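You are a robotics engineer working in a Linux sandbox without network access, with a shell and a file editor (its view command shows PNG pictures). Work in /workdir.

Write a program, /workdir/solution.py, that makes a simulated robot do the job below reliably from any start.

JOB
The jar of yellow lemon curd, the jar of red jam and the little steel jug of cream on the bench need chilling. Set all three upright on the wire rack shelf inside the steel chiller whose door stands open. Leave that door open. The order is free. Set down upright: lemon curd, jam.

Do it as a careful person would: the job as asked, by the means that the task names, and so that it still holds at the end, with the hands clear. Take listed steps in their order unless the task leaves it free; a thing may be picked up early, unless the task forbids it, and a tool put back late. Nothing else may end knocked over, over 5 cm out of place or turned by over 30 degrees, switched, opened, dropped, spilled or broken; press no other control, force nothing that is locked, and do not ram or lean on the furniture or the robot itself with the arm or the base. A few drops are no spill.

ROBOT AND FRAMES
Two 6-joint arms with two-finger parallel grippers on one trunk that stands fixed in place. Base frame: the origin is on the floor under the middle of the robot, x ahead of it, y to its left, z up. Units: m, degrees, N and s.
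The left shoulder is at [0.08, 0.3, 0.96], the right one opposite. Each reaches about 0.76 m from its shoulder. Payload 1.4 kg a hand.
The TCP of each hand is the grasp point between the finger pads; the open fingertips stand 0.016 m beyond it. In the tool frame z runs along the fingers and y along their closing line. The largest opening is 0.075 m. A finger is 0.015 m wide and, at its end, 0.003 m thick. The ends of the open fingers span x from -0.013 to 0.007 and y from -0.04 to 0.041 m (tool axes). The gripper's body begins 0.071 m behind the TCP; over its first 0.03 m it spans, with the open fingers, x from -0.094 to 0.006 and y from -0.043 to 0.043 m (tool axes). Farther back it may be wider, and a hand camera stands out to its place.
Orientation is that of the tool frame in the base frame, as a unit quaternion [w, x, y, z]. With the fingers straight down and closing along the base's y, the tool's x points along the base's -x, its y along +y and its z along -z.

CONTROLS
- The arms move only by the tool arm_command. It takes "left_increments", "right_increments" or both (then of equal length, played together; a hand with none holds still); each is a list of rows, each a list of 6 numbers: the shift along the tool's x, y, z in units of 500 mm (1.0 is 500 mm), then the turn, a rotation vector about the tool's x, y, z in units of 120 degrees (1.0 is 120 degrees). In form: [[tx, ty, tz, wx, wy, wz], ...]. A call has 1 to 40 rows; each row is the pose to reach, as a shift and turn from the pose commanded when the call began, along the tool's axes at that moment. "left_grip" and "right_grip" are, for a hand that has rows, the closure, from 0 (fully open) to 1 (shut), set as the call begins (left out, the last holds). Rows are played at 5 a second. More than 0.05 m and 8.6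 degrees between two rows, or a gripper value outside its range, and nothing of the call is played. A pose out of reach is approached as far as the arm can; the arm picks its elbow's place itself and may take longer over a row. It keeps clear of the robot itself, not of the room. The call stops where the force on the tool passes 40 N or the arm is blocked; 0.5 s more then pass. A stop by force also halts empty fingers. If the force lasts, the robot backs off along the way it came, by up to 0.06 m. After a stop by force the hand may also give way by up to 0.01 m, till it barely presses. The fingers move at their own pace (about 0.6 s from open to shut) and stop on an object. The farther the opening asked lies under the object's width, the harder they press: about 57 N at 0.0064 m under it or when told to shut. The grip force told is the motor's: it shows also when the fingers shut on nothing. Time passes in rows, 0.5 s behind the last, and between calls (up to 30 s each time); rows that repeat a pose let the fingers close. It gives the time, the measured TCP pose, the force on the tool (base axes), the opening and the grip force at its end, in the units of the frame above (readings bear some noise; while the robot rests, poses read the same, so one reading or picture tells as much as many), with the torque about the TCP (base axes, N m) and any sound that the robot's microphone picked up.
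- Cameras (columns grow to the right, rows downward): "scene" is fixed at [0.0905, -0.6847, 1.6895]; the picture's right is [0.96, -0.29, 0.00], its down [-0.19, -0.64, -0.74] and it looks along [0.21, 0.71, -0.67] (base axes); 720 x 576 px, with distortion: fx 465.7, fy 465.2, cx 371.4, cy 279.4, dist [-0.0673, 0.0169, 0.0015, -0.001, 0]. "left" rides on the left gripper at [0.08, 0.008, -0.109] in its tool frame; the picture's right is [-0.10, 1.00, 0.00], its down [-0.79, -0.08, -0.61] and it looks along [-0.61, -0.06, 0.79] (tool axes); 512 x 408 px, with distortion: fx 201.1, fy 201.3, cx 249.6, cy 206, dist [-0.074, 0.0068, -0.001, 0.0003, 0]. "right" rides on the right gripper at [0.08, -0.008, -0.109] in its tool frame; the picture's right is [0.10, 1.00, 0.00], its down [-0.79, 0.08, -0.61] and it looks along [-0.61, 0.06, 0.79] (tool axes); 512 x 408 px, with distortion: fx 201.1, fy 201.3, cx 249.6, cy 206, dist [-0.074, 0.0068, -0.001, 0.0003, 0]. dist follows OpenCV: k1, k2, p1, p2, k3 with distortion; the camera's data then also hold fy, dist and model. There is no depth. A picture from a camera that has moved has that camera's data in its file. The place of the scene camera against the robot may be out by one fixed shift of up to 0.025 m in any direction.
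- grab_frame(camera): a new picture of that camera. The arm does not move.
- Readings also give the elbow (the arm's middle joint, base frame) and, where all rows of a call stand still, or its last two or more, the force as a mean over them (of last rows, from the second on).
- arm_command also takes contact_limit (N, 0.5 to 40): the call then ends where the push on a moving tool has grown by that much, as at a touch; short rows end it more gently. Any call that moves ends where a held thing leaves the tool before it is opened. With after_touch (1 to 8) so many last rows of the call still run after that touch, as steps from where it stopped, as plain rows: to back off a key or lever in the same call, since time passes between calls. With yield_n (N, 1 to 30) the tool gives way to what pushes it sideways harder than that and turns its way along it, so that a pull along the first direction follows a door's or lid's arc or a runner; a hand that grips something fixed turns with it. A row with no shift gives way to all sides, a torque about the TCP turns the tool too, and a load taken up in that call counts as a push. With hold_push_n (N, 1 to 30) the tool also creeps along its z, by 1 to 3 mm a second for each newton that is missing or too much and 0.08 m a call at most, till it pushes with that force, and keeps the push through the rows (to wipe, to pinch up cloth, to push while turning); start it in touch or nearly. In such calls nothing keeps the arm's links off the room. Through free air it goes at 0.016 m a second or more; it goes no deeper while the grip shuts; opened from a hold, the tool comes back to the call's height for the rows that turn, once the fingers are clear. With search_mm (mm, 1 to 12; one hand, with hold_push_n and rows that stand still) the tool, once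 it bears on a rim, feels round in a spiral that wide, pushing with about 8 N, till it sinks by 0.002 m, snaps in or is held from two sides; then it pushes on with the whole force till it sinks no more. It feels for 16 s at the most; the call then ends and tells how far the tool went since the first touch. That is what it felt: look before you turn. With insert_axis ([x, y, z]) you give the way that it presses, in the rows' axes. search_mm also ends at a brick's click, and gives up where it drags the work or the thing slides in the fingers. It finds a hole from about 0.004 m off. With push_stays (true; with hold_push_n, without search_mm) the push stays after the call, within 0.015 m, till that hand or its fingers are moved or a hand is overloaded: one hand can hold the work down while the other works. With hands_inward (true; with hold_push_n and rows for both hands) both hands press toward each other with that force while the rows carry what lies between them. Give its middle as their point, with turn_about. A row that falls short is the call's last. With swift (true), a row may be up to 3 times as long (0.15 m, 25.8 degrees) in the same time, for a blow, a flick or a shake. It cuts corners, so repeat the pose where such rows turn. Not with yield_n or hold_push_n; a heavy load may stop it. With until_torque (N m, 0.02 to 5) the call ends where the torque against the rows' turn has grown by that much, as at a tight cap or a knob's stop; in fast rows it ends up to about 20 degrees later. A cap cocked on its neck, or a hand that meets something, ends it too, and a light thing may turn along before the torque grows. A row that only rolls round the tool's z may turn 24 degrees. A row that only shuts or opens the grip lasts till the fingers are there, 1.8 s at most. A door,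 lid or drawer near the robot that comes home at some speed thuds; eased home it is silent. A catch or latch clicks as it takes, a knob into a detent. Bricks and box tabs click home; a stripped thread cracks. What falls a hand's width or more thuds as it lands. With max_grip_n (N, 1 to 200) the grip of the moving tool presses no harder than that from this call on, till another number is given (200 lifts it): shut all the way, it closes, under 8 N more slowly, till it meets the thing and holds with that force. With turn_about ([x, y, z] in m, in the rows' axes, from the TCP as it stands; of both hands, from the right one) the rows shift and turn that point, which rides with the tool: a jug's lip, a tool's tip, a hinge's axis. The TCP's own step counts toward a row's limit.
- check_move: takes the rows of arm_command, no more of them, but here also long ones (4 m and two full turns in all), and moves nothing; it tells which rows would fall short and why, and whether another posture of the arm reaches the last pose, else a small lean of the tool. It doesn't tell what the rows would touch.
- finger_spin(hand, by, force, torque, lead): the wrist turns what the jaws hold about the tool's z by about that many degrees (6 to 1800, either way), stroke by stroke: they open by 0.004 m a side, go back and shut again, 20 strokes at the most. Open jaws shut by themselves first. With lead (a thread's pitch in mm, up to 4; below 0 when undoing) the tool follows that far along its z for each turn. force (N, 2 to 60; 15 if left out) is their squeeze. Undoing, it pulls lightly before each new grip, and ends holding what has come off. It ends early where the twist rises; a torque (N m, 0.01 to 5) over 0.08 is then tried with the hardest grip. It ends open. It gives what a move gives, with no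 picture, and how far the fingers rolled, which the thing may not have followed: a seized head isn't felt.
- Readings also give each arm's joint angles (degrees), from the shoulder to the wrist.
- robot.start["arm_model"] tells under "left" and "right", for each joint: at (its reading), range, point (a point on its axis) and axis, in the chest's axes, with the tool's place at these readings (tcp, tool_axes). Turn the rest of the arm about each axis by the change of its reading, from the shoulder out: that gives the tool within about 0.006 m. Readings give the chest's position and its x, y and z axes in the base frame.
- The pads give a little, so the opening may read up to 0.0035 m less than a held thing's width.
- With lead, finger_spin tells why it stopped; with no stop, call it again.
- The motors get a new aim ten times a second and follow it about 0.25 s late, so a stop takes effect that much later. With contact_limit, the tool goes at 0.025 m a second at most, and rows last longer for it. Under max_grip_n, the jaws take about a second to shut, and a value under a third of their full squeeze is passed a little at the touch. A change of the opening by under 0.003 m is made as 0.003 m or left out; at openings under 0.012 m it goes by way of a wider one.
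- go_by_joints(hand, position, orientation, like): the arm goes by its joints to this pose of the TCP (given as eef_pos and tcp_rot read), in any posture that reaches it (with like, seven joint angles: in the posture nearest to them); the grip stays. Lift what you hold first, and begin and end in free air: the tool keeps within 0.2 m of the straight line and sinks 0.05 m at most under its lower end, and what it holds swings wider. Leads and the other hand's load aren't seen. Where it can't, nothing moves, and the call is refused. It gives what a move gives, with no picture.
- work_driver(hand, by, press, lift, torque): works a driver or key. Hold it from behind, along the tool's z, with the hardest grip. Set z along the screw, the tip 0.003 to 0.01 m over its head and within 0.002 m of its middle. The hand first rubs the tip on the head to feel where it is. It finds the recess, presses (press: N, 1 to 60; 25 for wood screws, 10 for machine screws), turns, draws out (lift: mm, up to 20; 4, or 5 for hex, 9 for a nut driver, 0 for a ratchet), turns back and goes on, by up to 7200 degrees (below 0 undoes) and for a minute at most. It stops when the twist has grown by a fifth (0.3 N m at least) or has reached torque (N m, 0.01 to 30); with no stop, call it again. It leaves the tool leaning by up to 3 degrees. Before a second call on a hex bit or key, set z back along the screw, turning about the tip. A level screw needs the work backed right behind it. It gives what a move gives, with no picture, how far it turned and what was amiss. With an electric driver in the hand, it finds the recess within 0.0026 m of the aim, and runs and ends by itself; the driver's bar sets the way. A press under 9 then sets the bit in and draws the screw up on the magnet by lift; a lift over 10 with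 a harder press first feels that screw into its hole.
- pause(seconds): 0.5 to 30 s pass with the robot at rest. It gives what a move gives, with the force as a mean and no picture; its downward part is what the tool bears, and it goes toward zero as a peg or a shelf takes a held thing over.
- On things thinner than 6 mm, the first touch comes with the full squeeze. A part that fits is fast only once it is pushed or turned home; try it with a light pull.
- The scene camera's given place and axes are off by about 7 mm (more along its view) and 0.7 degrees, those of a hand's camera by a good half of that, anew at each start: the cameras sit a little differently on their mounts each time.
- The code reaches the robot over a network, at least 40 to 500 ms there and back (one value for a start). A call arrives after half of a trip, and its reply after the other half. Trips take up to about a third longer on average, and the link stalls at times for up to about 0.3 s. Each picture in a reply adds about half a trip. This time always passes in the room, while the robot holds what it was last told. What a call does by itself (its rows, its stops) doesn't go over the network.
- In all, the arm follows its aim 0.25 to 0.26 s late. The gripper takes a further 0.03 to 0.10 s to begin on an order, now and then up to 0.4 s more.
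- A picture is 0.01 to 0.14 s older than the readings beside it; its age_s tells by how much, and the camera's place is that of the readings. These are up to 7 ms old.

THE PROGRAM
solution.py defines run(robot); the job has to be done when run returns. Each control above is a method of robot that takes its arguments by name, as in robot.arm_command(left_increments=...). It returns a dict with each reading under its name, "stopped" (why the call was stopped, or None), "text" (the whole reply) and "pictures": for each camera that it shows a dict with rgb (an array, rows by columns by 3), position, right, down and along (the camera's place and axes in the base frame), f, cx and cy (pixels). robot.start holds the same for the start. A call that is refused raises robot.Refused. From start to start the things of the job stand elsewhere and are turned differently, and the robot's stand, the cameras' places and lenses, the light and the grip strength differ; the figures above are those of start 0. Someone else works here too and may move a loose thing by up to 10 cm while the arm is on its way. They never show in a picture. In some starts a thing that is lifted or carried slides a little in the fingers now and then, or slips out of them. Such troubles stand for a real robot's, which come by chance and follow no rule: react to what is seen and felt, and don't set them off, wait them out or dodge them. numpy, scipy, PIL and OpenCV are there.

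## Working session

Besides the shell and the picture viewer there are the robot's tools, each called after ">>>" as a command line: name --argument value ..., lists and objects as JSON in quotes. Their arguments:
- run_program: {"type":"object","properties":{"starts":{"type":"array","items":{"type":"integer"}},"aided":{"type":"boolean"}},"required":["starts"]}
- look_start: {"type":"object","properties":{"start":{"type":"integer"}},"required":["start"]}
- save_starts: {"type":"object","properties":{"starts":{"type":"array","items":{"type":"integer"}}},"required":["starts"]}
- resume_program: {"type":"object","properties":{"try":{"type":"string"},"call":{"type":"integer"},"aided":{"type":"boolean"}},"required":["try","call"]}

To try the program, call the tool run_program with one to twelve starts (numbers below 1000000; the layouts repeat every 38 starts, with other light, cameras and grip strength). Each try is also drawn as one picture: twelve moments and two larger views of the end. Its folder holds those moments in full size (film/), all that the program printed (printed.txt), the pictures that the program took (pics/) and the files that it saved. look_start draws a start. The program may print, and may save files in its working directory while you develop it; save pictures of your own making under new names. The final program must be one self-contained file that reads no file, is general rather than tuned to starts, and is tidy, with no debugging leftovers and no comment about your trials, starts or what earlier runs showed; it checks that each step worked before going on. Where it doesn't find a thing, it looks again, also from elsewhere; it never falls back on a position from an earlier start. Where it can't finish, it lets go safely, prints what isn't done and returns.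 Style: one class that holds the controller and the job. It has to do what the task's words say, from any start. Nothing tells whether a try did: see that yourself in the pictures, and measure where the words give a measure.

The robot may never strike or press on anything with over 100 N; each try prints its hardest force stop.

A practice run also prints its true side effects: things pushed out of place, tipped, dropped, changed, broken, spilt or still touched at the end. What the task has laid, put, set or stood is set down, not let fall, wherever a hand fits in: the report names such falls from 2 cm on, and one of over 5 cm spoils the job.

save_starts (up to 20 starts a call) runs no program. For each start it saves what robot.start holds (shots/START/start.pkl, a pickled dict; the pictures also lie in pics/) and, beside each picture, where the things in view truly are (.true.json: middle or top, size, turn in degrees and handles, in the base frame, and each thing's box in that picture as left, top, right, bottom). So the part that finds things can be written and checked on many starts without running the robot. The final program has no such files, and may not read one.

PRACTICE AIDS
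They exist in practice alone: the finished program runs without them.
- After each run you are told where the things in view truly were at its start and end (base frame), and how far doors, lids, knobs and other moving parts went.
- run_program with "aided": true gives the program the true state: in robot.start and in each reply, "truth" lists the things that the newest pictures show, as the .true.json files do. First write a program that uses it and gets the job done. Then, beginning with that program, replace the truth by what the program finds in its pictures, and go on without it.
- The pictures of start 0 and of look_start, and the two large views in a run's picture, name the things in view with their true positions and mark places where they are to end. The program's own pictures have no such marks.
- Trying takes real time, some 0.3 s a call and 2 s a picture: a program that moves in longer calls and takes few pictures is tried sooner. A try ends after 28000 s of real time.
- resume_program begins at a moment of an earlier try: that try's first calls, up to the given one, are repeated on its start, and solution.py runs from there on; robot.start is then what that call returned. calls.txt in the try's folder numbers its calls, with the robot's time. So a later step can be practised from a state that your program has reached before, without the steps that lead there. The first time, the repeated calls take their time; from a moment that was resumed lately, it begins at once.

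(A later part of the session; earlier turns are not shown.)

```bash
cd /workdir && wc -l src/*.py dev/*.py && cat src/a_geometry.py
```

```text
   194 src/a_geometry.py
   197 src/b_vision.py
   169 src/c_things.py
   591 src/d_job.py
     6 dev/calls.py
    24 dev/ev1.py
    29 dev/ev2.py
    27 dev/ev3.py
    17 dev/ev4.py
   101 dev/exp1_tail.py
    16 dev/exp2.py
    59 dev/exp3.py
    61 dev/exp4.py
    60 dev/exp5.py
    23 dev/exp6.py
    70 dev/exp_base.py
    48 dev/exp_block.py
    49 dev/exp_block2.py
    27 dev/exp_probe.py
    15 dev/logtool.py
    51 dev/planall.py
    13 dev/rebuild.py
    14 dev/routes.py
    10 dev/run_dev.py
     4 dev/run_final.py
    14 dev/run_truth.py
    21 dev/scenes.py
    18 dev/show.py
     9 dev/show2.py
     6 dev/showlog.py
     3 dev/sub.py
    83 dev/tail.py
    12 dev/tail_truth.py
  2041 total
"""Sets the lemon curd, the jam and the jug of cream upright on the rack of the open chiller.

Places are kept in the room frame: its origin lies on the floor under the middle of the
chiller's front, x runs into the chiller, y to the left and z up. A pose of a hand is
[x, y, z, heading, pitch, roll]; with all angles zero the fingers point level along x.
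"""
from itertools import permutations
from types import SimpleNamespace

import cv2
import numpy as np
from scipy.ndimage import map_coordinates, maximum_filter, maximum_filter1d
from scipy.spatial.transform import Rotation

UP = np.array([0.0, 0.0, 1.0])
RISE = np.array([0.0, 0.0, 1.0, 0.0, 0.0, 0.0])

# The robot.
SIDE = {"left": 1, "right": -1}
OTHER = {"left": "right", "right": "left"}
LEVEL_TOOL = np.array([[0.0, 0, 1], [0, 1, 0], [-1, 0, 0]])
JOINT_LOW = np.array([-145.0, -88, 14, -88, -88, -118])
JOINT_HIGH = np.array([145.0, 118, 175, 88, 88, 118])
UPPER_ARM, FOREARM = 0.264, 0.2522
FULL_OPENING = 0.075
PLATE = np.array([[[-0.12, -0.43, 0.0], [0.14, 0.43, 0.9]]])
MAST = np.array([[-0.055, 0.0, 0.04, 1.7]])
SHOULDERS = np.array([[0.06, 0.3, 0.067, 1.0], [0.06, -0.3, 0.067, 1.0]])

# The furniture, as boxes from corner to corner.
BENCH, BENCH_EDGE, RACK, CEILING = 0.90, -0.13, 1.06, 1.29
FURNITURE = np.array([
    [[-0.133, -2.0, 0.0], [0.6, 0.31, BENCH]],  # bench top
    [[-0.165, -2.0, 0.0], [0.6, 0.31, 0.83]],  # cupboards with their handles
    [[0.0, -0.251, BENCH], [0.44, -0.22, 1.40]],  # chiller: sides, roof, floor, rack, switch, door
    [[0.0, 0.22, BENCH], [0.44, 0.251, 1.40]],
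    [[0.0, -0.25, CEILING], [0.44, 0.25, 1.40]],
    [[0.0, -0.25, BENCH], [0.44, 0.25, 0.95]],
    [[0.012, -0.22, 1.052], [0.44, 0.22, RACK]],
    [[-0.02, -0.19, 1.32], [0.0, -0.15, 1.37]],
    [[-0.533, 0.214, 0.92], [-0.033, 0.31, CEILING]],
    [[-2.0, 0.30, 0.0], [0.6, 0.6, 2.0]],  # wall
    [[0.008, -0.84, BENCH], [0.5, -0.331, 1.40]],  # dough prover and its handle
    [[-0.045, -0.81, 1.03], [0.01, -0.75, 1.28]],
])
SLOT_DEPTH, SLOT_SIDES = 0.072, np.array([0.125, 0.0, -0.125])

# The things. A jar is wider than the fingers open, so it is held by its lid. Only a nearly
# level hand fits into the chiller: "pitch" is the hand's pitch there, "pitches" those that
# may be used on the bench. "walls" and "rims" give the outline that a camera sees.
JAR = SimpleNamespace(
    radius=0.038, height=0.115, grip_height=0.100, grip_short=0.0, grip_width=0.063, grip_slack=0.0025,
    steady_from=0.09, doubt=(0.01, 0.008, 0.006), pitch=2, pitches=(2, 6, 20, 45, 75),
    walls=[(0.0325, 0.101, 0.0325, 0.114, 5), (0.0378, 0.01, 0.0378, 0.076, 6)],
    rims=[(0.0325, 0.115, True, 14), (0.0325, 0.099, False, 14), (0.036, 0.001, False, 6)])
JUG = SimpleNamespace(
    radius=0.027, height=0.06, grip_height=0.038, grip_short=0.005, grip_width=0.048, grip_slack=0.005,
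    steady_from=0.0, doubt=(0.005, 0.004, 0.003), pitch=14, pitches=(11, 17, 28, 35, 45, 60, 85),
    walls=[(0.0265, 0.004, 0.0229, 0.058, 10)],
    rims=[(0.0225, 0.06, True, 12), (0.0265, 0.0, False, 14)])
HANDLE = np.array([(0.027, 0.052), (0.039, 0.0515), (0.0435, 0.043), (0.042, 0.027), (0.036, 0.02), (0.029, 0.0178)])
SHAPES = {"lemon curd": JAR, "jam": JAR, "jug": JUG}
HEADINGS = np.arange(-90.0, 91.0, 6.0)
ROUNDS = 24


def turn(axes, degrees):
    return Rotation.from_euler(axes, degrees, degrees=True).as_matrix()


def lattice(*spans):
    return np.stack(np.meshgrid(*spans, indexing="ij"), -1)


def ahead(frame, lead):
    """The place and axes that lie off a frame by the lead, a shift and a turn in the frame's own axes."""
    return frame[0] + frame[1] @ lead[0], frame[1] @ lead[1]


def tool_axes(poses):
    return turn("ZXY", poses[..., [3, 5, 4]]) @ LEVEL_TOOL


def make_poses(places, heading, pitch):
    """Poses without roll; the arguments are broadcast against each other."""
    return np.stack(np.broadcast_arrays(*np.moveaxis(places, -1, 0), heading, pitch, 0.0), -1)


def backed_off(poses, distance):
    """The poses from which the fingers slide straight onto a thing, or off it."""
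    heading, slope = np.radians(poses[..., 3]), np.radians(np.clip(1.3 * (poses[..., 4] - 20), 0, 90))
    way = np.stack([np.cos(slope) * np.cos(heading), np.cos(slope) * np.sin(heading), -np.sin(slope)], -1)
    return poses - distance * np.concatenate([way, 0 * way], -1)


def grip_poses(shape, feet, heading, pitch):
    """The poses in which a hand holds a thing that stands at these feet."""
    return backed_off(make_poses(feet + shape.grip_height * UP, heading, pitch), shape.grip_short)


def foot_under(shape, pose):
    return backed_off(pose, -shape.grip_short)[:3] - shape.grip_height * UP


def path_length(steps):
    return np.maximum(np.linalg.norm(steps[..., :3], axis=-1), np.linalg.norm(steps[..., 3:], axis=-1) / 200)


def subdivide(nodes, step):
    """Poses at most a step apart along the nodes, without the first."""
    return np.concatenate([np.linspace(a, b, int(path_length(b - a) / step) + 2)[1:] for a, b in zip(nodes, nodes[1:])])


def hand_balls(hand, opening):
    """Balls [x, y, z, radius] in the tool frame that cover the camera on its stalk, and the gripper."""
    side, half = 0.008 * SIDE[hand], opening / 2
    camera = [(x, side, -0.12, 0.01) for x in (0.015, 0.04, 0.062)] + [(0.089, side, -0.121, 0.02)]
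    gripper = [(-0.0435, 0, z, 0.032) for z in (-0.105, -0.14, -0.175)]
    gripper += [(x, y, -0.079, 0.014) for x in (-0.008, -0.044, -0.08) for y in (-0.029, 0, 0.029)]
    for sign in (-1, 1):
        gripper += [(-0.002, sign * (half - 0.002), 0.01, 0.006), (-0.004, sign * (half - 0.001), -0.006, 0.008),
                    (-0.008, sign * (half + 0.003), -0.028, 0.012), (-0.034, sign * (half + 0.005), -0.036, 0.011)]
        gripper += [(x, sign * (half + 0.012), -0.057, 0.014) for x in (-0.008, -0.032, -0.056, -0.08)]
    return np.array(camera + gripper)


def load_balls(shape):
    """Balls that cover a held thing, about the point where it is held."""
    ring = [(np.cos(angle), np.sin(angle)) for angle in np.arange(8) * np.pi / 4]
    balls = [(0.025 * x, 0.025 * y, 0.015, 0.015) for x, y in ring] + [(0, 0, shape.height - 0.03, 0.04)]
    return np.array(balls) - [0, 0, shape.grip_height, 0]


def arm_posture(hand, position, axes):
    """For tool poses in the base frame: how far the arm is from its limits, and balls that cover it."""
    fingers = axes[:, :, 2]
    wrist = position - 0.1666 * fingers - 0.0435 * axes[:, :, 0]
    foot = np.array([0.06, 0.3 * SIDE[hand], 0.96])
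    swing = np.arctan2(wrist[:, 1] - foot[1], wrist[:, 0] - foot[0])
    out = np.stack([np.cos(swing), np.sin(swing), 0 * swing], 1)

    def along(angle):
        return np.sin(angle)[:, None] * out + np.cos(angle)[:, None] * UP

    slope = np.arctan2((fingers * out).sum(1), fingers[:, 2]) % (2 * np.pi)
    wag = np.arcsin(np.clip((fingers * np.cross(UP, out)).sum(1), -1, 1))
    wag_axis = along(slope + np.pi / 2)
    roll = np.arctan2((np.cross(wag_axis, axes[:, :, 0]) * fingers).sum(1), (wag_axis * axes[:, :, 0]).sum(1))
    shoulder, bend = foot + 0.02 * out, wrist - 0.0739 * along(slope)
    reach, rise = ((bend - shoulder) * out).sum(1), bend[:, 2] - shoulder[:, 2]
    span = np.hypot(reach, rise)
    fold = np.arccos(np.clip((span ** 2 - UPPER_ARM ** 2 - FOREARM ** 2) / (2 * UPPER_ARM * FOREARM), -1, 1))
    lift = np.arctan2(reach, rise) - np.arctan2(FOREARM * np.sin(fold), UPPER_ARM + FOREARM * np.cos(fold))
    fold = fold + np.radians(13.76)
    joints = np.degrees(np.stack([swing, lift, fold, slope - lift - fold, wag, roll], 1))
    slack = 0.003 * np.minimum(joints - JOINT_LOW, JOINT_HIGH - joints).min(1)
    slack = np.minimum(slack, 1.5 * (UPPER_ARM + FOREARM - span))
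    elbow = shoulder + UPPER_ARM * along(lift)
    knuckle = bend - 0.245 * along(lift + fold)
    centres = [shoulder + t * (elbow - shoulder) for t in (0.3, 0.55, 0.8, 1)]
    centres += [knuckle + t * (bend - knuckle) for t in (0, 0.25, 0.5, 0.75, 1)]
    centres += [wrist - 0.05 * wag_axis, wrist - 0.072 * wag_axis, (wrist + bend) / 2 - 0.04 * wag_axis]
    radii = np.array([0.042, 0.042, 0.047, 0.06, 0.06, 0.042, 0.042, 0.044, 0.046, 0.034, 0.034, 0.03])
    return slack, np.stack(centres, 1), radii


def box_distance(points, boxes):
    """Distance to the nearest box, negative inside it."""
    nearest = np.full(points.shape[:-1], np.inf, np.float32)
    x, y, z = np.moveaxis(points, -1, 0).astype(np.float32)
    for low, high in np.asarray(boxes, np.float32):
        gaps = np.array([np.maximum(a - along, along - b) for along, a, b in zip((x, y, z), low, high)])
        nearest = np.minimum(nearest, np.sqrt((np.maximum(gaps, 0) ** 2).sum(0)) + np.minimum(gaps.max(0), 0))
    return nearest


def post_distance(points, posts):
    """Distance to the nearest upright cylinder [x, y, radius, top], negative inside it."""
    nearest = np.full(points.shape[:-1], np.inf)
    for x, y, radius, top in posts:
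        beside, above = np.hypot(points[..., 0] - x, points[..., 1] - y) - radius, points[..., 2] - top
        outside = np.hypot(np.maximum(beside, 0), np.maximum(above, 0))
        nearest = np.minimum(nearest, outside + np.minimum(np.maximum(beside, above), 0))
    return nearest


def tightness(gaps, margin):
    return (np.maximum(1 - gaps / margin, 0) ** 2).sum(-1)


def handle_risk(angle):
    """How much a handle at this angle from the hand's heading is in the way of the fingers."""
    angle = np.abs((angle + 180) % 360 - 180)
    return np.minimum((angle / 72) ** 6, ((180 - angle) / 52) ** 6)
```

```bash
cd /workdir && cat src/d_job.py | head -520
```

```text
class ChillerJob:
    """The controller of both arms, and the job. A step that has not worked raises a RuntimeError."""

    def __init__(self, robot):
        self.robot, self.state = robot, robot.start
        self.rng = np.random.default_rng(0)
        self.axes, self.origin = np.eye(3), np.zeros(3)
        self.aim = {hand: self.reading(hand) for hand in SIDE}
        self.bias = {hand: (np.zeros(3), np.eye(3)) for hand in SIDE}
        self.things = [SimpleNamespace(name=name, shape=shape, foot=None, handle=0.0, votes=0.0, on_rack=False,
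                                       seen=False, tries=0) for name, shape in SHAPES.items()]
        self.mount, self.rest = {hand: self.calibrate(hand) for hand in SIDE}, {}
        self.scene = self.clear_to = self.held = self.way_out = None
        self.busy, self.finished = "left", False

    # Where the hands are.

    def reading(self, hand):
        """The tool's place and axes in the base frame, as the motors tell them."""
        axes = Rotation.from_quat(np.roll(self.state[hand + "_tcp_rot"], -1)).as_matrix()
        return np.array(self.state[hand + "_eef_pos"]), axes

    def tool(self, hand):
        """The tool's place and axes in the room, put right by what its camera last saw."""
        (position, axes), (shift, twist) = self.reading(hand), self.bias[hand]
        return (position - self.origin) @ self.axes + shift, self.axes.T @ axes @ twist

    def pose(self, hand):
        position, axes = self.tool(hand)
        return np.r_[position, Rotation.from_matrix(axes @ LEVEL_TOOL.T).as_euler("ZXY", degrees=True)[[0, 2, 1]]]

    def as_read(self, hand, poses):
        """What the readings are when the tool truly has these poses."""
        shift, twist = self.bias[hand]
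        return (poses[..., :3] - shift) @ self.axes.T + self.origin, self.axes @ tool_axes(poses) @ twist.T

    def opening(self, hand):
        return self.state[hand + "_gripper_width"]

    # Room to move.

    def body(self, hand, poses, load=None):
        """The arm's slack to its limits, and balls in the room that cover arm, hand and load."""
        slack, centres, radii = arm_posture(hand, *self.as_read(hand, poses))
        balls = hand_balls(hand, load.shape.grip_width if load else FULL_OPENING)
        parts = [(centres - self.origin) @ self.axes + self.bias[hand][0],
                 poses[:, None, :3] + balls[:, :3] @ tool_axes(poses).transpose(0, 2, 1)]
        radii = np.r_[radii, balls[:, 3]]
        if load:
            balls = load_balls(load.shape)
            parts.append(poses[:, None, :3] + balls[:, :3])
            radii = np.r_[radii, balls[:, 3]]
        return slack, np.concatenate(parts, 1), radii

    def obstacles(self, without=None, wary=False):
        """Boxes and posts to keep off. The bench counts as laden where it isn't known to be clear, or all over."""
        laden = [[[BENCH_EDGE, -2.0, BENCH], [0.0, 0.2, 1.02]]] if wary or self.clear_to is None else []
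        if self.clear_to is not None:
            laden += [[[BENCH_EDGE, -2.0, BENCH], [0.0, self.clear_to, 0.937]],
                      [[BENCH_EDGE, -2.0, BENCH], [0.1, self.clear_to - 0.25, 1.04]]]
        posts = [(*thing.foot[:2], 0.042, thing.foot[2] + thing.shape.height)
                 for thing in self.things if thing.foot is not None and thing is not without]
        return np.concatenate([FURNITURE, laden]), posts

    def gaps(self, hand, poses, obstacles, load=None):
        """For each pose, the room left to the joints, the arm, the camera, the gripper and the load."""
        slack, centres, radii = self.body(hand, poses.reshape(-1, 6), load)
        in_base = centres @ self.axes.T + self.origin
        gap = np.minimum(box_distance(centres, obstacles[0]), post_distance(centres, obstacles[1]))
        gap = np.minimum(gap, post_distance(in_base, MAST))
        gap[:, 3:] = np.minimum(gap[:, 3:], box_distance(in_base[:, 3:], PLATE))
        gap[:, 8:] = np.minimum(gap[:, 8:], post_distance(in_base[:, 8:], SHOULDERS))
        other = OTHER[hand]  # if it is at work, it will be parked before this arm moves
        _, theirs, sizes = self.body(other, (self.rest[other] if other == self.busy else self.pose(other))[None])
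        for centre, size in zip(theirs[0, ::3], sizes[::3]):
            gap[:, ::2] = np.minimum(gap[:, ::2], np.linalg.norm(centres[:, ::2] - centre, axis=-1) - size - 0.03)
        parts = np.minimum.reduceat(gap - radii, [0, 12, 16, 44] if load else [0, 12, 16], axis=1)
        return np.c_[slack, parts].reshape(*poses.shape[:-1], -1)

    def lane_risk(self, hand, poses, obstacles, lane):
        """A cost for each pose that grows steeply as its lane of (back, up) steps runs out of room."""
        steps = np.stack([backed_off(poses, back) + up * RISE for back, up in lane])
        return (np.maximum(1 - self.gaps(hand, steps, obstacles).min(0) / 0.035, 0) ** 4).sum(-1)

    def route(self, hand, goal, wary=False):
        """Poses that lead to the goal with room to spare. A load stays upright, low and over the bench."""
        start, obstacles = self.pose(hand), self.obstacles(self.held, wary)
        low, high = np.minimum(start, goal), np.maximum(start, goal)
        if self.held:
            margin, freedom = 0.03, np.array([0.3, 1, 1, 300, 0, 0])
            low, high = low - [0.02, 0.05, 0, 20, 0, 0], np.maximum(high + [0.02, 0.05, 0, 20, 0, 0], low + 0.15 * RISE)
        else:
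            margin, freedom, low, high = 0.045, np.array([1, 1, 1, 300, 300, 0]), -np.inf, np.inf

        def judge(vias, count):
            ends = [np.broadcast_to(end, (len(vias), 1, 6)) for end in (start, goal)]
            nodes = np.concatenate([ends[0], vias, ends[1]], 1)
            share = ((np.arange(count) + 0.5) / count)[:, None]
            poses = nodes[:, :-1, None] * (1 - share) + nodes[:, 1:, None] * share
            gaps = self.gaps(hand, poses, obstacles, self.held)
            short = tightness(gaps, margin)
            cost = (path_length(np.diff(nodes, axis=1)) * (1 + 30 * short.mean(-1))).sum(1) + short.max((1, 2))
            return cost, gaps.min((1, 2, 3))

        least = min(0.008, self.gaps(hand, np.array([start, goal]), obstacles, self.held).min() - 0.004)
        for reach in (0.1, 0.15, 0.2, 0.25):
            best = np.linspace(start, goal, 4)[1:3]
            if judge(best[None], 14)[1][0] < margin:
                for spread in reach * np.array([1, 1, 0.7, 0.7, 0.4, 0.3, 0.2, 0.1]):
                    vias = best + spread * freedom * self.rng.normal(size=(50, 2, 6)) * self.rng.random((50, 2, 1))
                    vias = np.r_[best[None], np.clip(vias, low, high)]
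                    best = vias[np.argmin(judge(vias, 8)[0])]
            if judge(best[None], 25)[1][0] > least:
                return [*best, goal]
        if wary:
            return self.route(hand, goal)
        raise RuntimeError(f"there is no free way for the {hand} arm")

    # Moving.

    def lead(self, hand):
        """How far the command lies ahead of the reading, in the tool's axes: the soft joints sag and stick."""
        (position, axes), (aim, aim_axes) = self.reading(hand), self.aim[hand]
        return (aim - position) @ axes, axes.T @ aim_axes

    def play_rows(self, hand, positions, axes):
        aim, aim_axes = self.aim[hand]
        turns = Rotation.from_matrix(aim_axes.T @ axes).as_rotvec(degrees=True)
        nodes = np.r_[np.zeros((1, 6)), np.c_[(positions - aim) @ aim_axes, turns]]
        rows = subdivide(nodes, 0.035) / ([0.5] * 3 + [120] * 3)
        return self.robot.arm_command(**{hand + "_increments": rows.tolist()})

    def step_by_joints(self, hand, positions, axes):
        """A short step with a jar: its weight bends the wrist so far that rows would end as blocked."""
        orientation = np.roll(Rotation.from_matrix(axes[-1]).as_quat(), 1)
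        try:
            return self.robot.go_by_joints(hand=hand, position=positions[-1].tolist(), orientation=orientation.tolist(),
                                           like=list(self.state[hand + "_joint angles"]))
        except self.robot.Refused:
            return self.play_rows(hand, positions, axes)

    def send(self, hand, poses, lead):
        """Goes through these poses in one call, commanding each with the given lead."""
        positions, axes = ahead(self.as_read(hand, poses), lead)
        play = self.step_by_joints if self.held and self.held.shape is JAR else self.play_rows
        self.state = play(hand, positions, axes)
        self.aim[hand] = positions[-1], axes[-1]
        stopped, short = self.state["stopped"], "out of reach" in self.state["text"]
        if stopped or short:
            self.aim[hand] = ahead(self.reading(hand), lead)
        if self.held and abs(self.opening(hand) - self.held.shape.grip_width) > 0.012:
            thing, self.held = self.held, None
            if stopped:
                self.aim[hand] = self.reading(hand)
            raise RuntimeError(f"the {thing.name} slipped out of the fingers")
        if stopped:
            raise RuntimeError(f"the {hand} arm was {stopped}")
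        if short and path_length(self.pose(hand) - poses[-1]) > 0.03:
            raise RuntimeError(f"the {hand} arm can't go any farther this way")

    def follow(self, hand, nodes, step=0.025, rows=5):
        """Goes through the nodes, and after every few rows takes out the error that the readings show."""
        last = self.pose(hand)
        path = subdivide([last, *nodes], step)
        for part in np.array_split(path, -(-len(path) // rows)):
            fading = np.linspace(1, 0, len(part) + 1)[1:, None]
            self.send(hand, part + (self.pose(hand) - last) * fading, self.lead(hand))
            last = part[-1]
            if np.linalg.norm(self.lead(hand)[0]) > (0.11 if self.held else 0.045):
                raise RuntimeError(f"something is in the way of the {hand} arm")

    def settle(self, hand, goal, tolerance=0.003, tries=6):
        """Corrects until the tool is at the goal; along the fingers' closing line it is twice as strict."""
        for _ in range(tries):
            error = self.pose(hand) - goal
            sideways = error[:3] @ tool_axes(goal)[:, 1]
            if max(np.abs(error[:3]).max(), 2 * abs(sideways), np.abs(error[3:]).max() / 400) < tolerance:
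                return
            self.follow(hand, [goal], 0.01, 3)

    def creep(self, hand, goal):
        self.follow(hand, [goal], 0.006, 3)
        self.settle(hand, goal)

    def travel(self, hand, goal, wary=False):
        self.follow(hand, self.route(hand, goal, wary), 0.008 if self.held else 0.025, 4)
        self.settle(hand, goal, 0.008)

    def step_clear(self, hand):
        """Makes the small move that gives the empty hand and its arm the most room."""
        steps = self.rng.uniform([-0.08, -0.04, -0.03, -15, -25, 0], [0.03, 0.04, 0.06, 15, 5, 0], (800, 6))
        poses = self.pose(hand) + np.linspace(0.15, 1, 5)[:, None, None] * steps
        cost = tightness(self.gaps(hand, poses, self.obstacles(wary=True)), 0.035) ** 2
        self.follow(hand, [poses[-1, np.argmin(cost.mean(0) + 0.1 * path_length(steps))]], 0.012, 3)

    def park(self, hand):
        self.travel(hand, self.rest[hand], wary=True)

    def grip(self, hand, closure):
        self.state = self.robot.arm_command(**{hand + "_increments": [[0.0] * 6] * 4, hand + "_grip": closure})
        if self.state["stopped"]:
            self.aim[hand] = self.reading(hand)

    # Looking.

    def calibrate(self, hand):
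        """Where the camera truly sits on the hand, found from the open fingers in its first picture."""
        picture = self.state["pictures"][hand]
        (position, axes), (tcp, tool) = camera_pose(picture), self.reading(hand)
        view = make_view(picture, (position - tcp) @ tool, tool.T @ axes)
        change, match, _ = register(view, np.zeros(3), np.full(6, 0.003), self.rng, FINGER_EDGES)
        return view.position + change[:3] * (match > 0.2), view.axes

    def picture(self, camera):
        return self.robot.grab_frame(camera=camera)["pictures"][camera]

    def mask_arm(self, view, hand):
        _, centres, radii = self.body(hand, self.pose(hand)[None])
        mask_balls(view, centres[0], radii)

    def look(self, hand, spread=(0.005, 0.02)):
        """A view of the hand's camera, fitted to the furniture; the fit also corrects the hand's pose."""
        tool = tcp, axes = self.tool(hand)
        view = make_view(self.picture(hand), *ahead(tool, self.mount[hand]))
        mask_own_hand(view, tcp, axes, self.opening(hand))
        self.mask_arm(view, OTHER[hand])
        bare = placed_at(view, view.position, view.axes)
        for thing in self.things:
            if thing.foot is not None:
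                hide(bare, thing.shape, foot_under(thing.shape, self.pose(hand)) if thing is self.held else thing.foot)
        change, match, count = register(bare, tcp, np.repeat(spread, 3), self.rng)
        if match < 0.5:  # the play in the wrist may have gone over to its other side
            wide = register(bare, tcp, np.repeat((0.01, 0.045), 3), self.rng)
            change, match, count = wide if wide[1] > match + 0.04 else (change, match, count)
        view.fitted = match > (0.3 if count > 60 else 0.45)
        if view.fitted:
            shift, twist = self.bias[hand]
            self.bias[hand] = shift + change[:3], twist @ Rotation.from_rotvec(change[3:] @ axes).as_matrix()
            view = moved(view, change, tcp)
        return add_features(view)

    def look_from_above(self):
        view = make_view(self.picture("scene"), self.scene.position, self.scene.axes)
        for hand in SIDE:
            self.mask_arm(view, hand)
        view.fitted = True
        return add_features(view)

    def find_room(self):
        """Finds the chiller. Should an arm hide it, both hands are drawn in a little and it is looked for again."""
        found = find_chiller(self.robot.start["pictures"]["scene"], self.rng)
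        for _ in range(3):
            if found is None:
                for hand in SIDE:
                    self.follow(hand, [self.pose(hand) - [0.01, 0, 0, 0, 12, 0]], 0.015)
                found = find_chiller(self.picture("scene"), self.rng)
        if found is None:
            raise RuntimeError("the chiller is not in sight")
        self.axes, self.origin, self.scene = found

    def locate(self, views, thing):
        """Looks for the thing about its last place, or else everywhere. A thing that is hidden keeps its place."""
        if thing.foot is not None:
            level = RACK if thing.on_rack else BENCH
            feet, scores = search(views, thing.name, level, thing.foot[1] - 0.13, thing.foot[1] + 0.13)
            near = np.linalg.norm((feet - thing.foot)[:, :2], axis=1) < 0.015
            here = scores[near].max(initial=-1)
            if here > max(scores.max() - 0.08, 0.06):
                thing.foot, thing.seen = feet[near][np.argmax(scores[near])], True
                return
            if here > -0.05 and scores.max() < SURE:
                return
        found = search(views, thing.name, BENCH, -0.9, 0.2), search(views, thing.name, RACK, -0.2, 0.2)
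        feet, scores = map(np.concatenate, zip(*found))
        thing.seen, thing.votes = scores.max() > SURE, 0.0
        thing.foot = feet[np.argmax(scores)] if thing.seen else None
        thing.on_rack = thing.seen and thing.foot[2] == RACK

    def survey(self, spread=(0.005, 0.02)):
        """Finds all things anew with all three cameras."""
        views = [view for view in [self.look(hand, spread) for hand in SIDE] if view.fitted] + [self.look_from_above()]
        for thing in self.things:
            self.locate(views, thing)
            if thing.foot is None:
                continue
            if not thing.on_rack:
                self.clear_to = min(thing.foot[1] - 0.05, self.clear_to or 0.0)
            for view in views:
                if thing.shape is JAR:
                    hide(view, JAR, thing.foot)
                else:
                    self.find_handle(view, thing, sharpen(view, JUG, thing.foot, JUG.doubt))

    def find_handle(self, view, thing, foot):
        thing.votes = thing.votes + handle_votes(view, foot)
        thing.handle = HANDLE_TURNS[np.argmax(thing.votes)]

    def look_closely(self, hand, thing):
        """Measures the place of the thing in front of the hand. Gives False if it doesn't stand there any more."""
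        view = self.look(hand, (0.002, 0.008))
        feet, scores = search([view], thing.name, BENCH, thing.foot[1] - 0.11, thing.foot[1] + 0.11)
        here = scores[np.linalg.norm((feet - thing.foot)[:, :2], axis=1) < 0.013].max(initial=-1)
        if here < max(scores.max() - 0.08, -0.05):
            return False
        thing.foot = sharpen(view, thing.shape, thing.foot, thing.shape.doubt)
        if thing.shape is JUG:
            self.find_handle(view, thing, thing.foot)
        return True

    def measure_sag(self, hand):
        """How much lower the held thing hangs than it would if it had been taken perfectly and hadn't slid."""
        view, shape, grip = self.look(hand), self.held.shape, self.held.grip
        view = placed_at(view, *ahead((grip[:3] + UP, tool_axes(grip)), self.mount[hand]))
        foot = foot_under(shape, grip) + UP
        return foot[2] - sharpen(view, shape, foot - 0.004 * UP, (0.006, 0.002, 0.012), shape.steady_from)[2]

    def choose_rest(self, hand):
        """A pose near the shoulder, with room all round, from which the camera overlooks the bench."""
        shoulder = (np.array([0.06, 0.3 * SIDE[hand], 0.0]) - self.origin) @ self.axes
        facing = np.degrees(np.arctan2(-0.25 - shoulder[1], -0.05 - shoulder[0]))
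        spans = np.arange(-60, 61, 6.0), np.arange(0.18, 0.37, 0.03), [1.08, 1.11, 1.14, 1.17]
        swing, reach, height = lattice(*spans).reshape(-1, 3).T
        way = np.radians(swing)
        places = np.stack([shoulder[0] + reach * np.cos(way), shoulder[1] + reach * np.sin(way), height], -1)
        poses = make_poses(places, np.degrees(np.arctan2(-0.25 - places[:, 1], 0.25 - places[:, 0])), 38.0)
        room = np.minimum(self.gaps(hand, poses, self.obstacles()).min(-1), 0.05)
        return poses[np.argmax(room - 0.05 * reach - 0.05 * height - 2e-4 * np.abs(swing - 0.3 * facing))]

    def choose_outlook(self, hand, point, heading):
        """The least risky pose, clear of all that may stand on the bench, in which the fingers point at this spot."""
        spans = [0.1, 0.13, 0.16, 0.2], [-30, -15, 0, 15, 30], [5, 15, 25, 35, 45, 60]
        distance, swing, pitch = lattice(*spans).reshape(-1, 3).T
        poses = make_poses(point, heading + swing, pitch)
        poses[:, :3] -= distance[:, None] * tool_axes(poses)[:, :, 2]
        risk = tightness(self.gaps(hand, poses, self.obstacles(wary=True)), 0.035)
        risk += distance + np.abs(swing) / 300 + np.abs(pitch - 28) / 300
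        return risk.min(), poses[np.argmin(risk)]

    def look_around(self):
        """Looks along the bench from close by, a stretch at a time, until no thing is missing."""
        for y in (-0.25, 0.0, -0.5, 0.12, -0.7):
            if all(thing.foot is not None for thing in self.things):
                break
            outlooks = {hand: self.choose_outlook(hand, np.array([-0.05, y, 0.96]), self.rest[hand][3]) for hand in SIDE}
            hand = min(SIDE, key=lambda hand: outlooks[hand][0])
            if outlooks[hand][0] < 0.8:
                self.employ(hand)
                self.travel(hand, outlooks[hand][1], wary=True)
                self.survey()

    # Planning.

    def bench_options(self, hand, thing, feet, pitches):
        """Grips on the thing, were it at these feet, by foot, heading and pitch, and their risks."""
        poses = grip_poses(thing.shape, feet[:, None, None], HEADINGS[:, None], np.array(pitches, float))
        lane = [(0.0, 0.0), (0.03, 0.0), (0.06, 0.0), (0.085, 0.01), (0.01, 0.03)]
        return poses, self.lane_risk(hand, poses, self.obstacles(thing), lane) + (HEADINGS[:, None] / 400) ** 2

    def best_grip(self, hand, thing, pitches):
        poses, risk = self.bench_options(hand, thing, thing.foot[None], pitches)
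        if thing.shape is JUG:
            risk = risk + handle_risk(thing.handle - HEADINGS[:, None])
        best = np.unravel_index(np.argmin(risk), risk.shape)
        return risk[best] + 0.05 * (hand != self.busy), poses[best]

    def best_entry(self, hand, shape, slot, slots):
        """The least risky pose for setting a thing in this slot, even with jars in all the others."""
        posts = [(*other[:2], 0.042, RACK + JAR.height) for other in slots if other is not slot]
        poses = grip_poses(shape, slot, np.arange(-48.0, 49.0, 3.0), shape.pitch)
        lane = [(0.0, 0.0), (0.03, 0.01), (0.07, 0.014), (0.11, 0.014), (0.15, 0.014)]
        risk = self.lane_risk(hand, poses, (FURNITURE, posts), lane) + (poses[:, 3] / 150) ** 2
        return risk.min(), poses[np.argmin(risk)]

    def best_relay(self, thing, entries):
        """A way to set the thing elsewhere on the bench, from where a hand can take it to its slot."""
        feet = lattice([-0.08, -0.06], np.arange(0.08, self.clear_to + 0.05, -0.04), [BENCH]).reshape(-1, 3)
        feet = feet[post_distance(feet + 0.05 * UP, self.obstacles(thing)[1]) > 0.06]
        plans = [SimpleNamespace(risk=np.inf)]
        if len(feet) == 0:
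            return plans[0]
        options = {hand: self.bench_options(hand, thing, feet, thing.shape.pitches) for hand in SIDE}
        onward = np.min([options[hand][1][:, :, :2].min(-1) + entries[hand][0] for hand in SIDE], 0)
        for hand, (poses, risks) in options.items():
            for index, pitch in enumerate(thing.shape.pitches):
                risk, grip = self.best_grip(hand, thing, [pitch])
                spin = HEADINGS[:, None] - grip[3]
                total = risk + risks[:, :, index, None] + onward[:, None, :] + (spin / 500) ** 2
                if thing.shape is JUG:
                    total = total + handle_risk(thing.handle + spin - HEADINGS)
                foot, heading, _ = np.unravel_index(np.argmin(total), total.shape)
                target = poses[foot, heading, index]
                plans.append(SimpleNamespace(thing=thing, risk=total.min() + 0.25, hand=hand, grip=grip, target=target))
        return min(plans, key=lambda plan: plan.risk)

    def share_rack(self):
        """The places on the rack that are taken, and as many free ones as are still needed."""
        taken = [thing.foot for thing in self.things if thing.on_rack]
        free = []
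        for y in sorted(np.arange(-0.15, 0.151, 0.005), key=lambda y: np.abs(y - SLOT_SIDES).min()):
            slot = np.array([SLOT_DEPTH, y, RACK])
            if len(taken + free) < len(self.things) and all(np.linalg.norm(slot - foot) > 0.1 for foot in taken + free):
                free.append(slot)
        return taken, free

    def plan(self, first=None):
        """Shares the free slots out among the waiting things, and gives the move for the first, or else the easiest."""
        things, (taken, slots) = self.waiting(), self.share_rack()
        if not slots:
            raise RuntimeError("there is no room left on the rack")
        moves = {}
        for thing in things:
            grips = {hand: self.best_grip(hand, thing, thing.shape.pitches[:2]) for hand in SIDE}
            for index, slot in enumerate(slots):
                entries = {hand: self.best_entry(hand, thing.shape, slot, slots + taken) for hand in SIDE}
                hand = min(SIDE, key=lambda hand: grips[hand][0] + entries[hand][0])
                moves[thing.name, index] = SimpleNamespace(
                    thing=thing, risk=grips[hand][0] + entries[hand][0], hand=hand, grip=grips[hand][1],
                    target=entries[hand][1], entries=entries, least=min(entry[0] for entry in entries.values()))

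        def effort(share):
            return sum(min(move.risk, move.least + 0.45) + 0.05 * abs(move.target[1] - move.grip[1]) for move in share)

        def turn_of(move):
            return move.thing is not first, move.risk - move.least + 0.15 * (move.thing.shape is JUG) + move.thing.tries

        orders = permutations(range(len(slots)), min(len(slots), len(things)))
        shares = [[moves[thing.name, index] for thing, index in zip(things, order)] for order in orders]
        move = min(min(shares, key=effort), key=turn_of)
        if move.risk > move.least + 0.3:
            move = min(move, self.best_relay(move.thing, move.entries), key=lambda move: move.risk)
        return move

    # The job.

    def employ(self, hand):
        """Gets the other arm out of the way."""
        if self.busy == OTHER[hand]:
            self.park(self.busy)
        self.busy = hand

    def approach(self, hand, thing, grip):
        """Slides the open fingers round the thing, looking before each step, and gives the pose that they reach."""
        start = backed_off(grip, 0.085) + 0.01 * RISE
        self.travel(hand, start)
        for distance in (0.056, 0.034, 0.0):
            if not self.look_closely(hand, thing):
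                raise RuntimeError(f"the {thing.name} is no longer where it was")
            if thing.shape is JUG and handle_risk(thing.handle - grip[3]) > 1.5:
                raise RuntimeError("the jug's handle is in the way")
            grip, self.way_out = grip_poses(thing.shape, thing.foot, grip[3], grip[4]), start
            self.creep(hand, backed_off(grip, distance))
        return grip

    def pick(self, hand, thing, grip):
        """Takes the thing and lifts it just clear."""
        grip = self.approach(hand, thing, grip)
        thing.free_lead = self.lead(hand)
        self.grip(hand, 1.0)
        if thing.shape is JAR and self.opening(hand) > JAR.grip_width + 0.002:  # on the shoulder, under the lid
            grip = grip + (self.opening(hand) - JAR.grip_width + 0.004) * RISE
            self.grip(hand, 0.0)
            self.creep(hand, grip)
            self.grip(hand, 1.0)
        if abs(self.opening(hand) - thing.shape.grip_width) > thing.shape.grip_slack:
            raise RuntimeError(f"the fingers did not close properly on the {thing.name}")
        self.held, self.way_out, thing.grip = thing, None, grip
        self.settle(hand, grip + 0.015 * RISE, 0.005, 10)
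        self.follow(hand, [grip + 0.03 * RISE - [0.01, 0, 0, 0, 0, 0]], 0.008)

    def put(self, hand, target):
        """Carries the held thing to the target, sets it down there and draws the hand back."""
        thing, on_rack = self.held, target[2] > RACK
        front = backed_off(target, 0.135 / np.cos(np.radians(target[3]))) if on_rack else target + 0.02 * RISE
        self.travel(hand, front + 0.016 * RISE)
        sag = np.clip(self.measure_sag(hand), -0.004, 0.02)
        clear = min(sag + 0.014, 0.026) * RISE
        self.settle(hand, front + clear)
        self.way_out = front + clear if on_rack else backed_off(target, 0.085) + 0.01 * RISE
        self.creep(hand, target + clear)
        thing.foot, thing.on_rack, thing.seen, thing.votes = foot_under(thing.shape, target), on_rack, False, 0.0
        thing.handle += target[3] - thing.grip[3]
        self.set_down(hand, target + sag * RISE)
        self.withdraw(hand)

    def set_down(self, hand, target):
        """Lowers the held thing, hands its weight over to what it stands on, and opens the fingers."""
        below = target - 0.004 * RISE
        self.follow(hand, [below], 0.004, 2)
        loaded, free = self.lead(hand), self.held.free_lead
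        unbend = Rotation.from_matrix(loaded[1].T @ free[1]).as_rotvec()
        for share in (0.33, 0.67, 1.0):
            twist = loaded[1] @ Rotation.from_rotvec(share * unbend).as_matrix()
            self.send(hand, below[None], (loaded[0] + share * (free[0] - loaded[0]), twist))
        self.held = None
        self.send(hand, np.r_[below[:2], self.pose(hand)[2], below[3:]][None], free)
        self.grip(hand, 0.0)

    def withdraw(self, hand):
        """Draws the hand straight back, out of the chiller or off the thing that stands between its fingers."""
        if self.way_out is not None:
            pose = self.pose(hand) * [1, 1, 1, 1, 1, 0]
            distance = min(np.linalg.norm((pose - self.way_out)[:3]), 0.045)
            self.follow(hand, [backed_off(pose, distance) + 0.004 * RISE], 0.005, 2)
            self.follow(hand, [self.way_out], 0.012, 2)
            self.way_out = None

    def recover(self):
        """After a step that failed: puts back what is held, frees the hand, and looks at everything again."""
        hand = self.busy
        if not self.held:
            self.grip(hand, 0.0)
            self.send(hand, self.pose(hand)[None], (np.zeros(3), np.eye(3)))
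        self.withdraw(hand)
        if self.held:
            self.put(hand, self.held.grip)
        self.step_clear(hand)
        self.survey()
```

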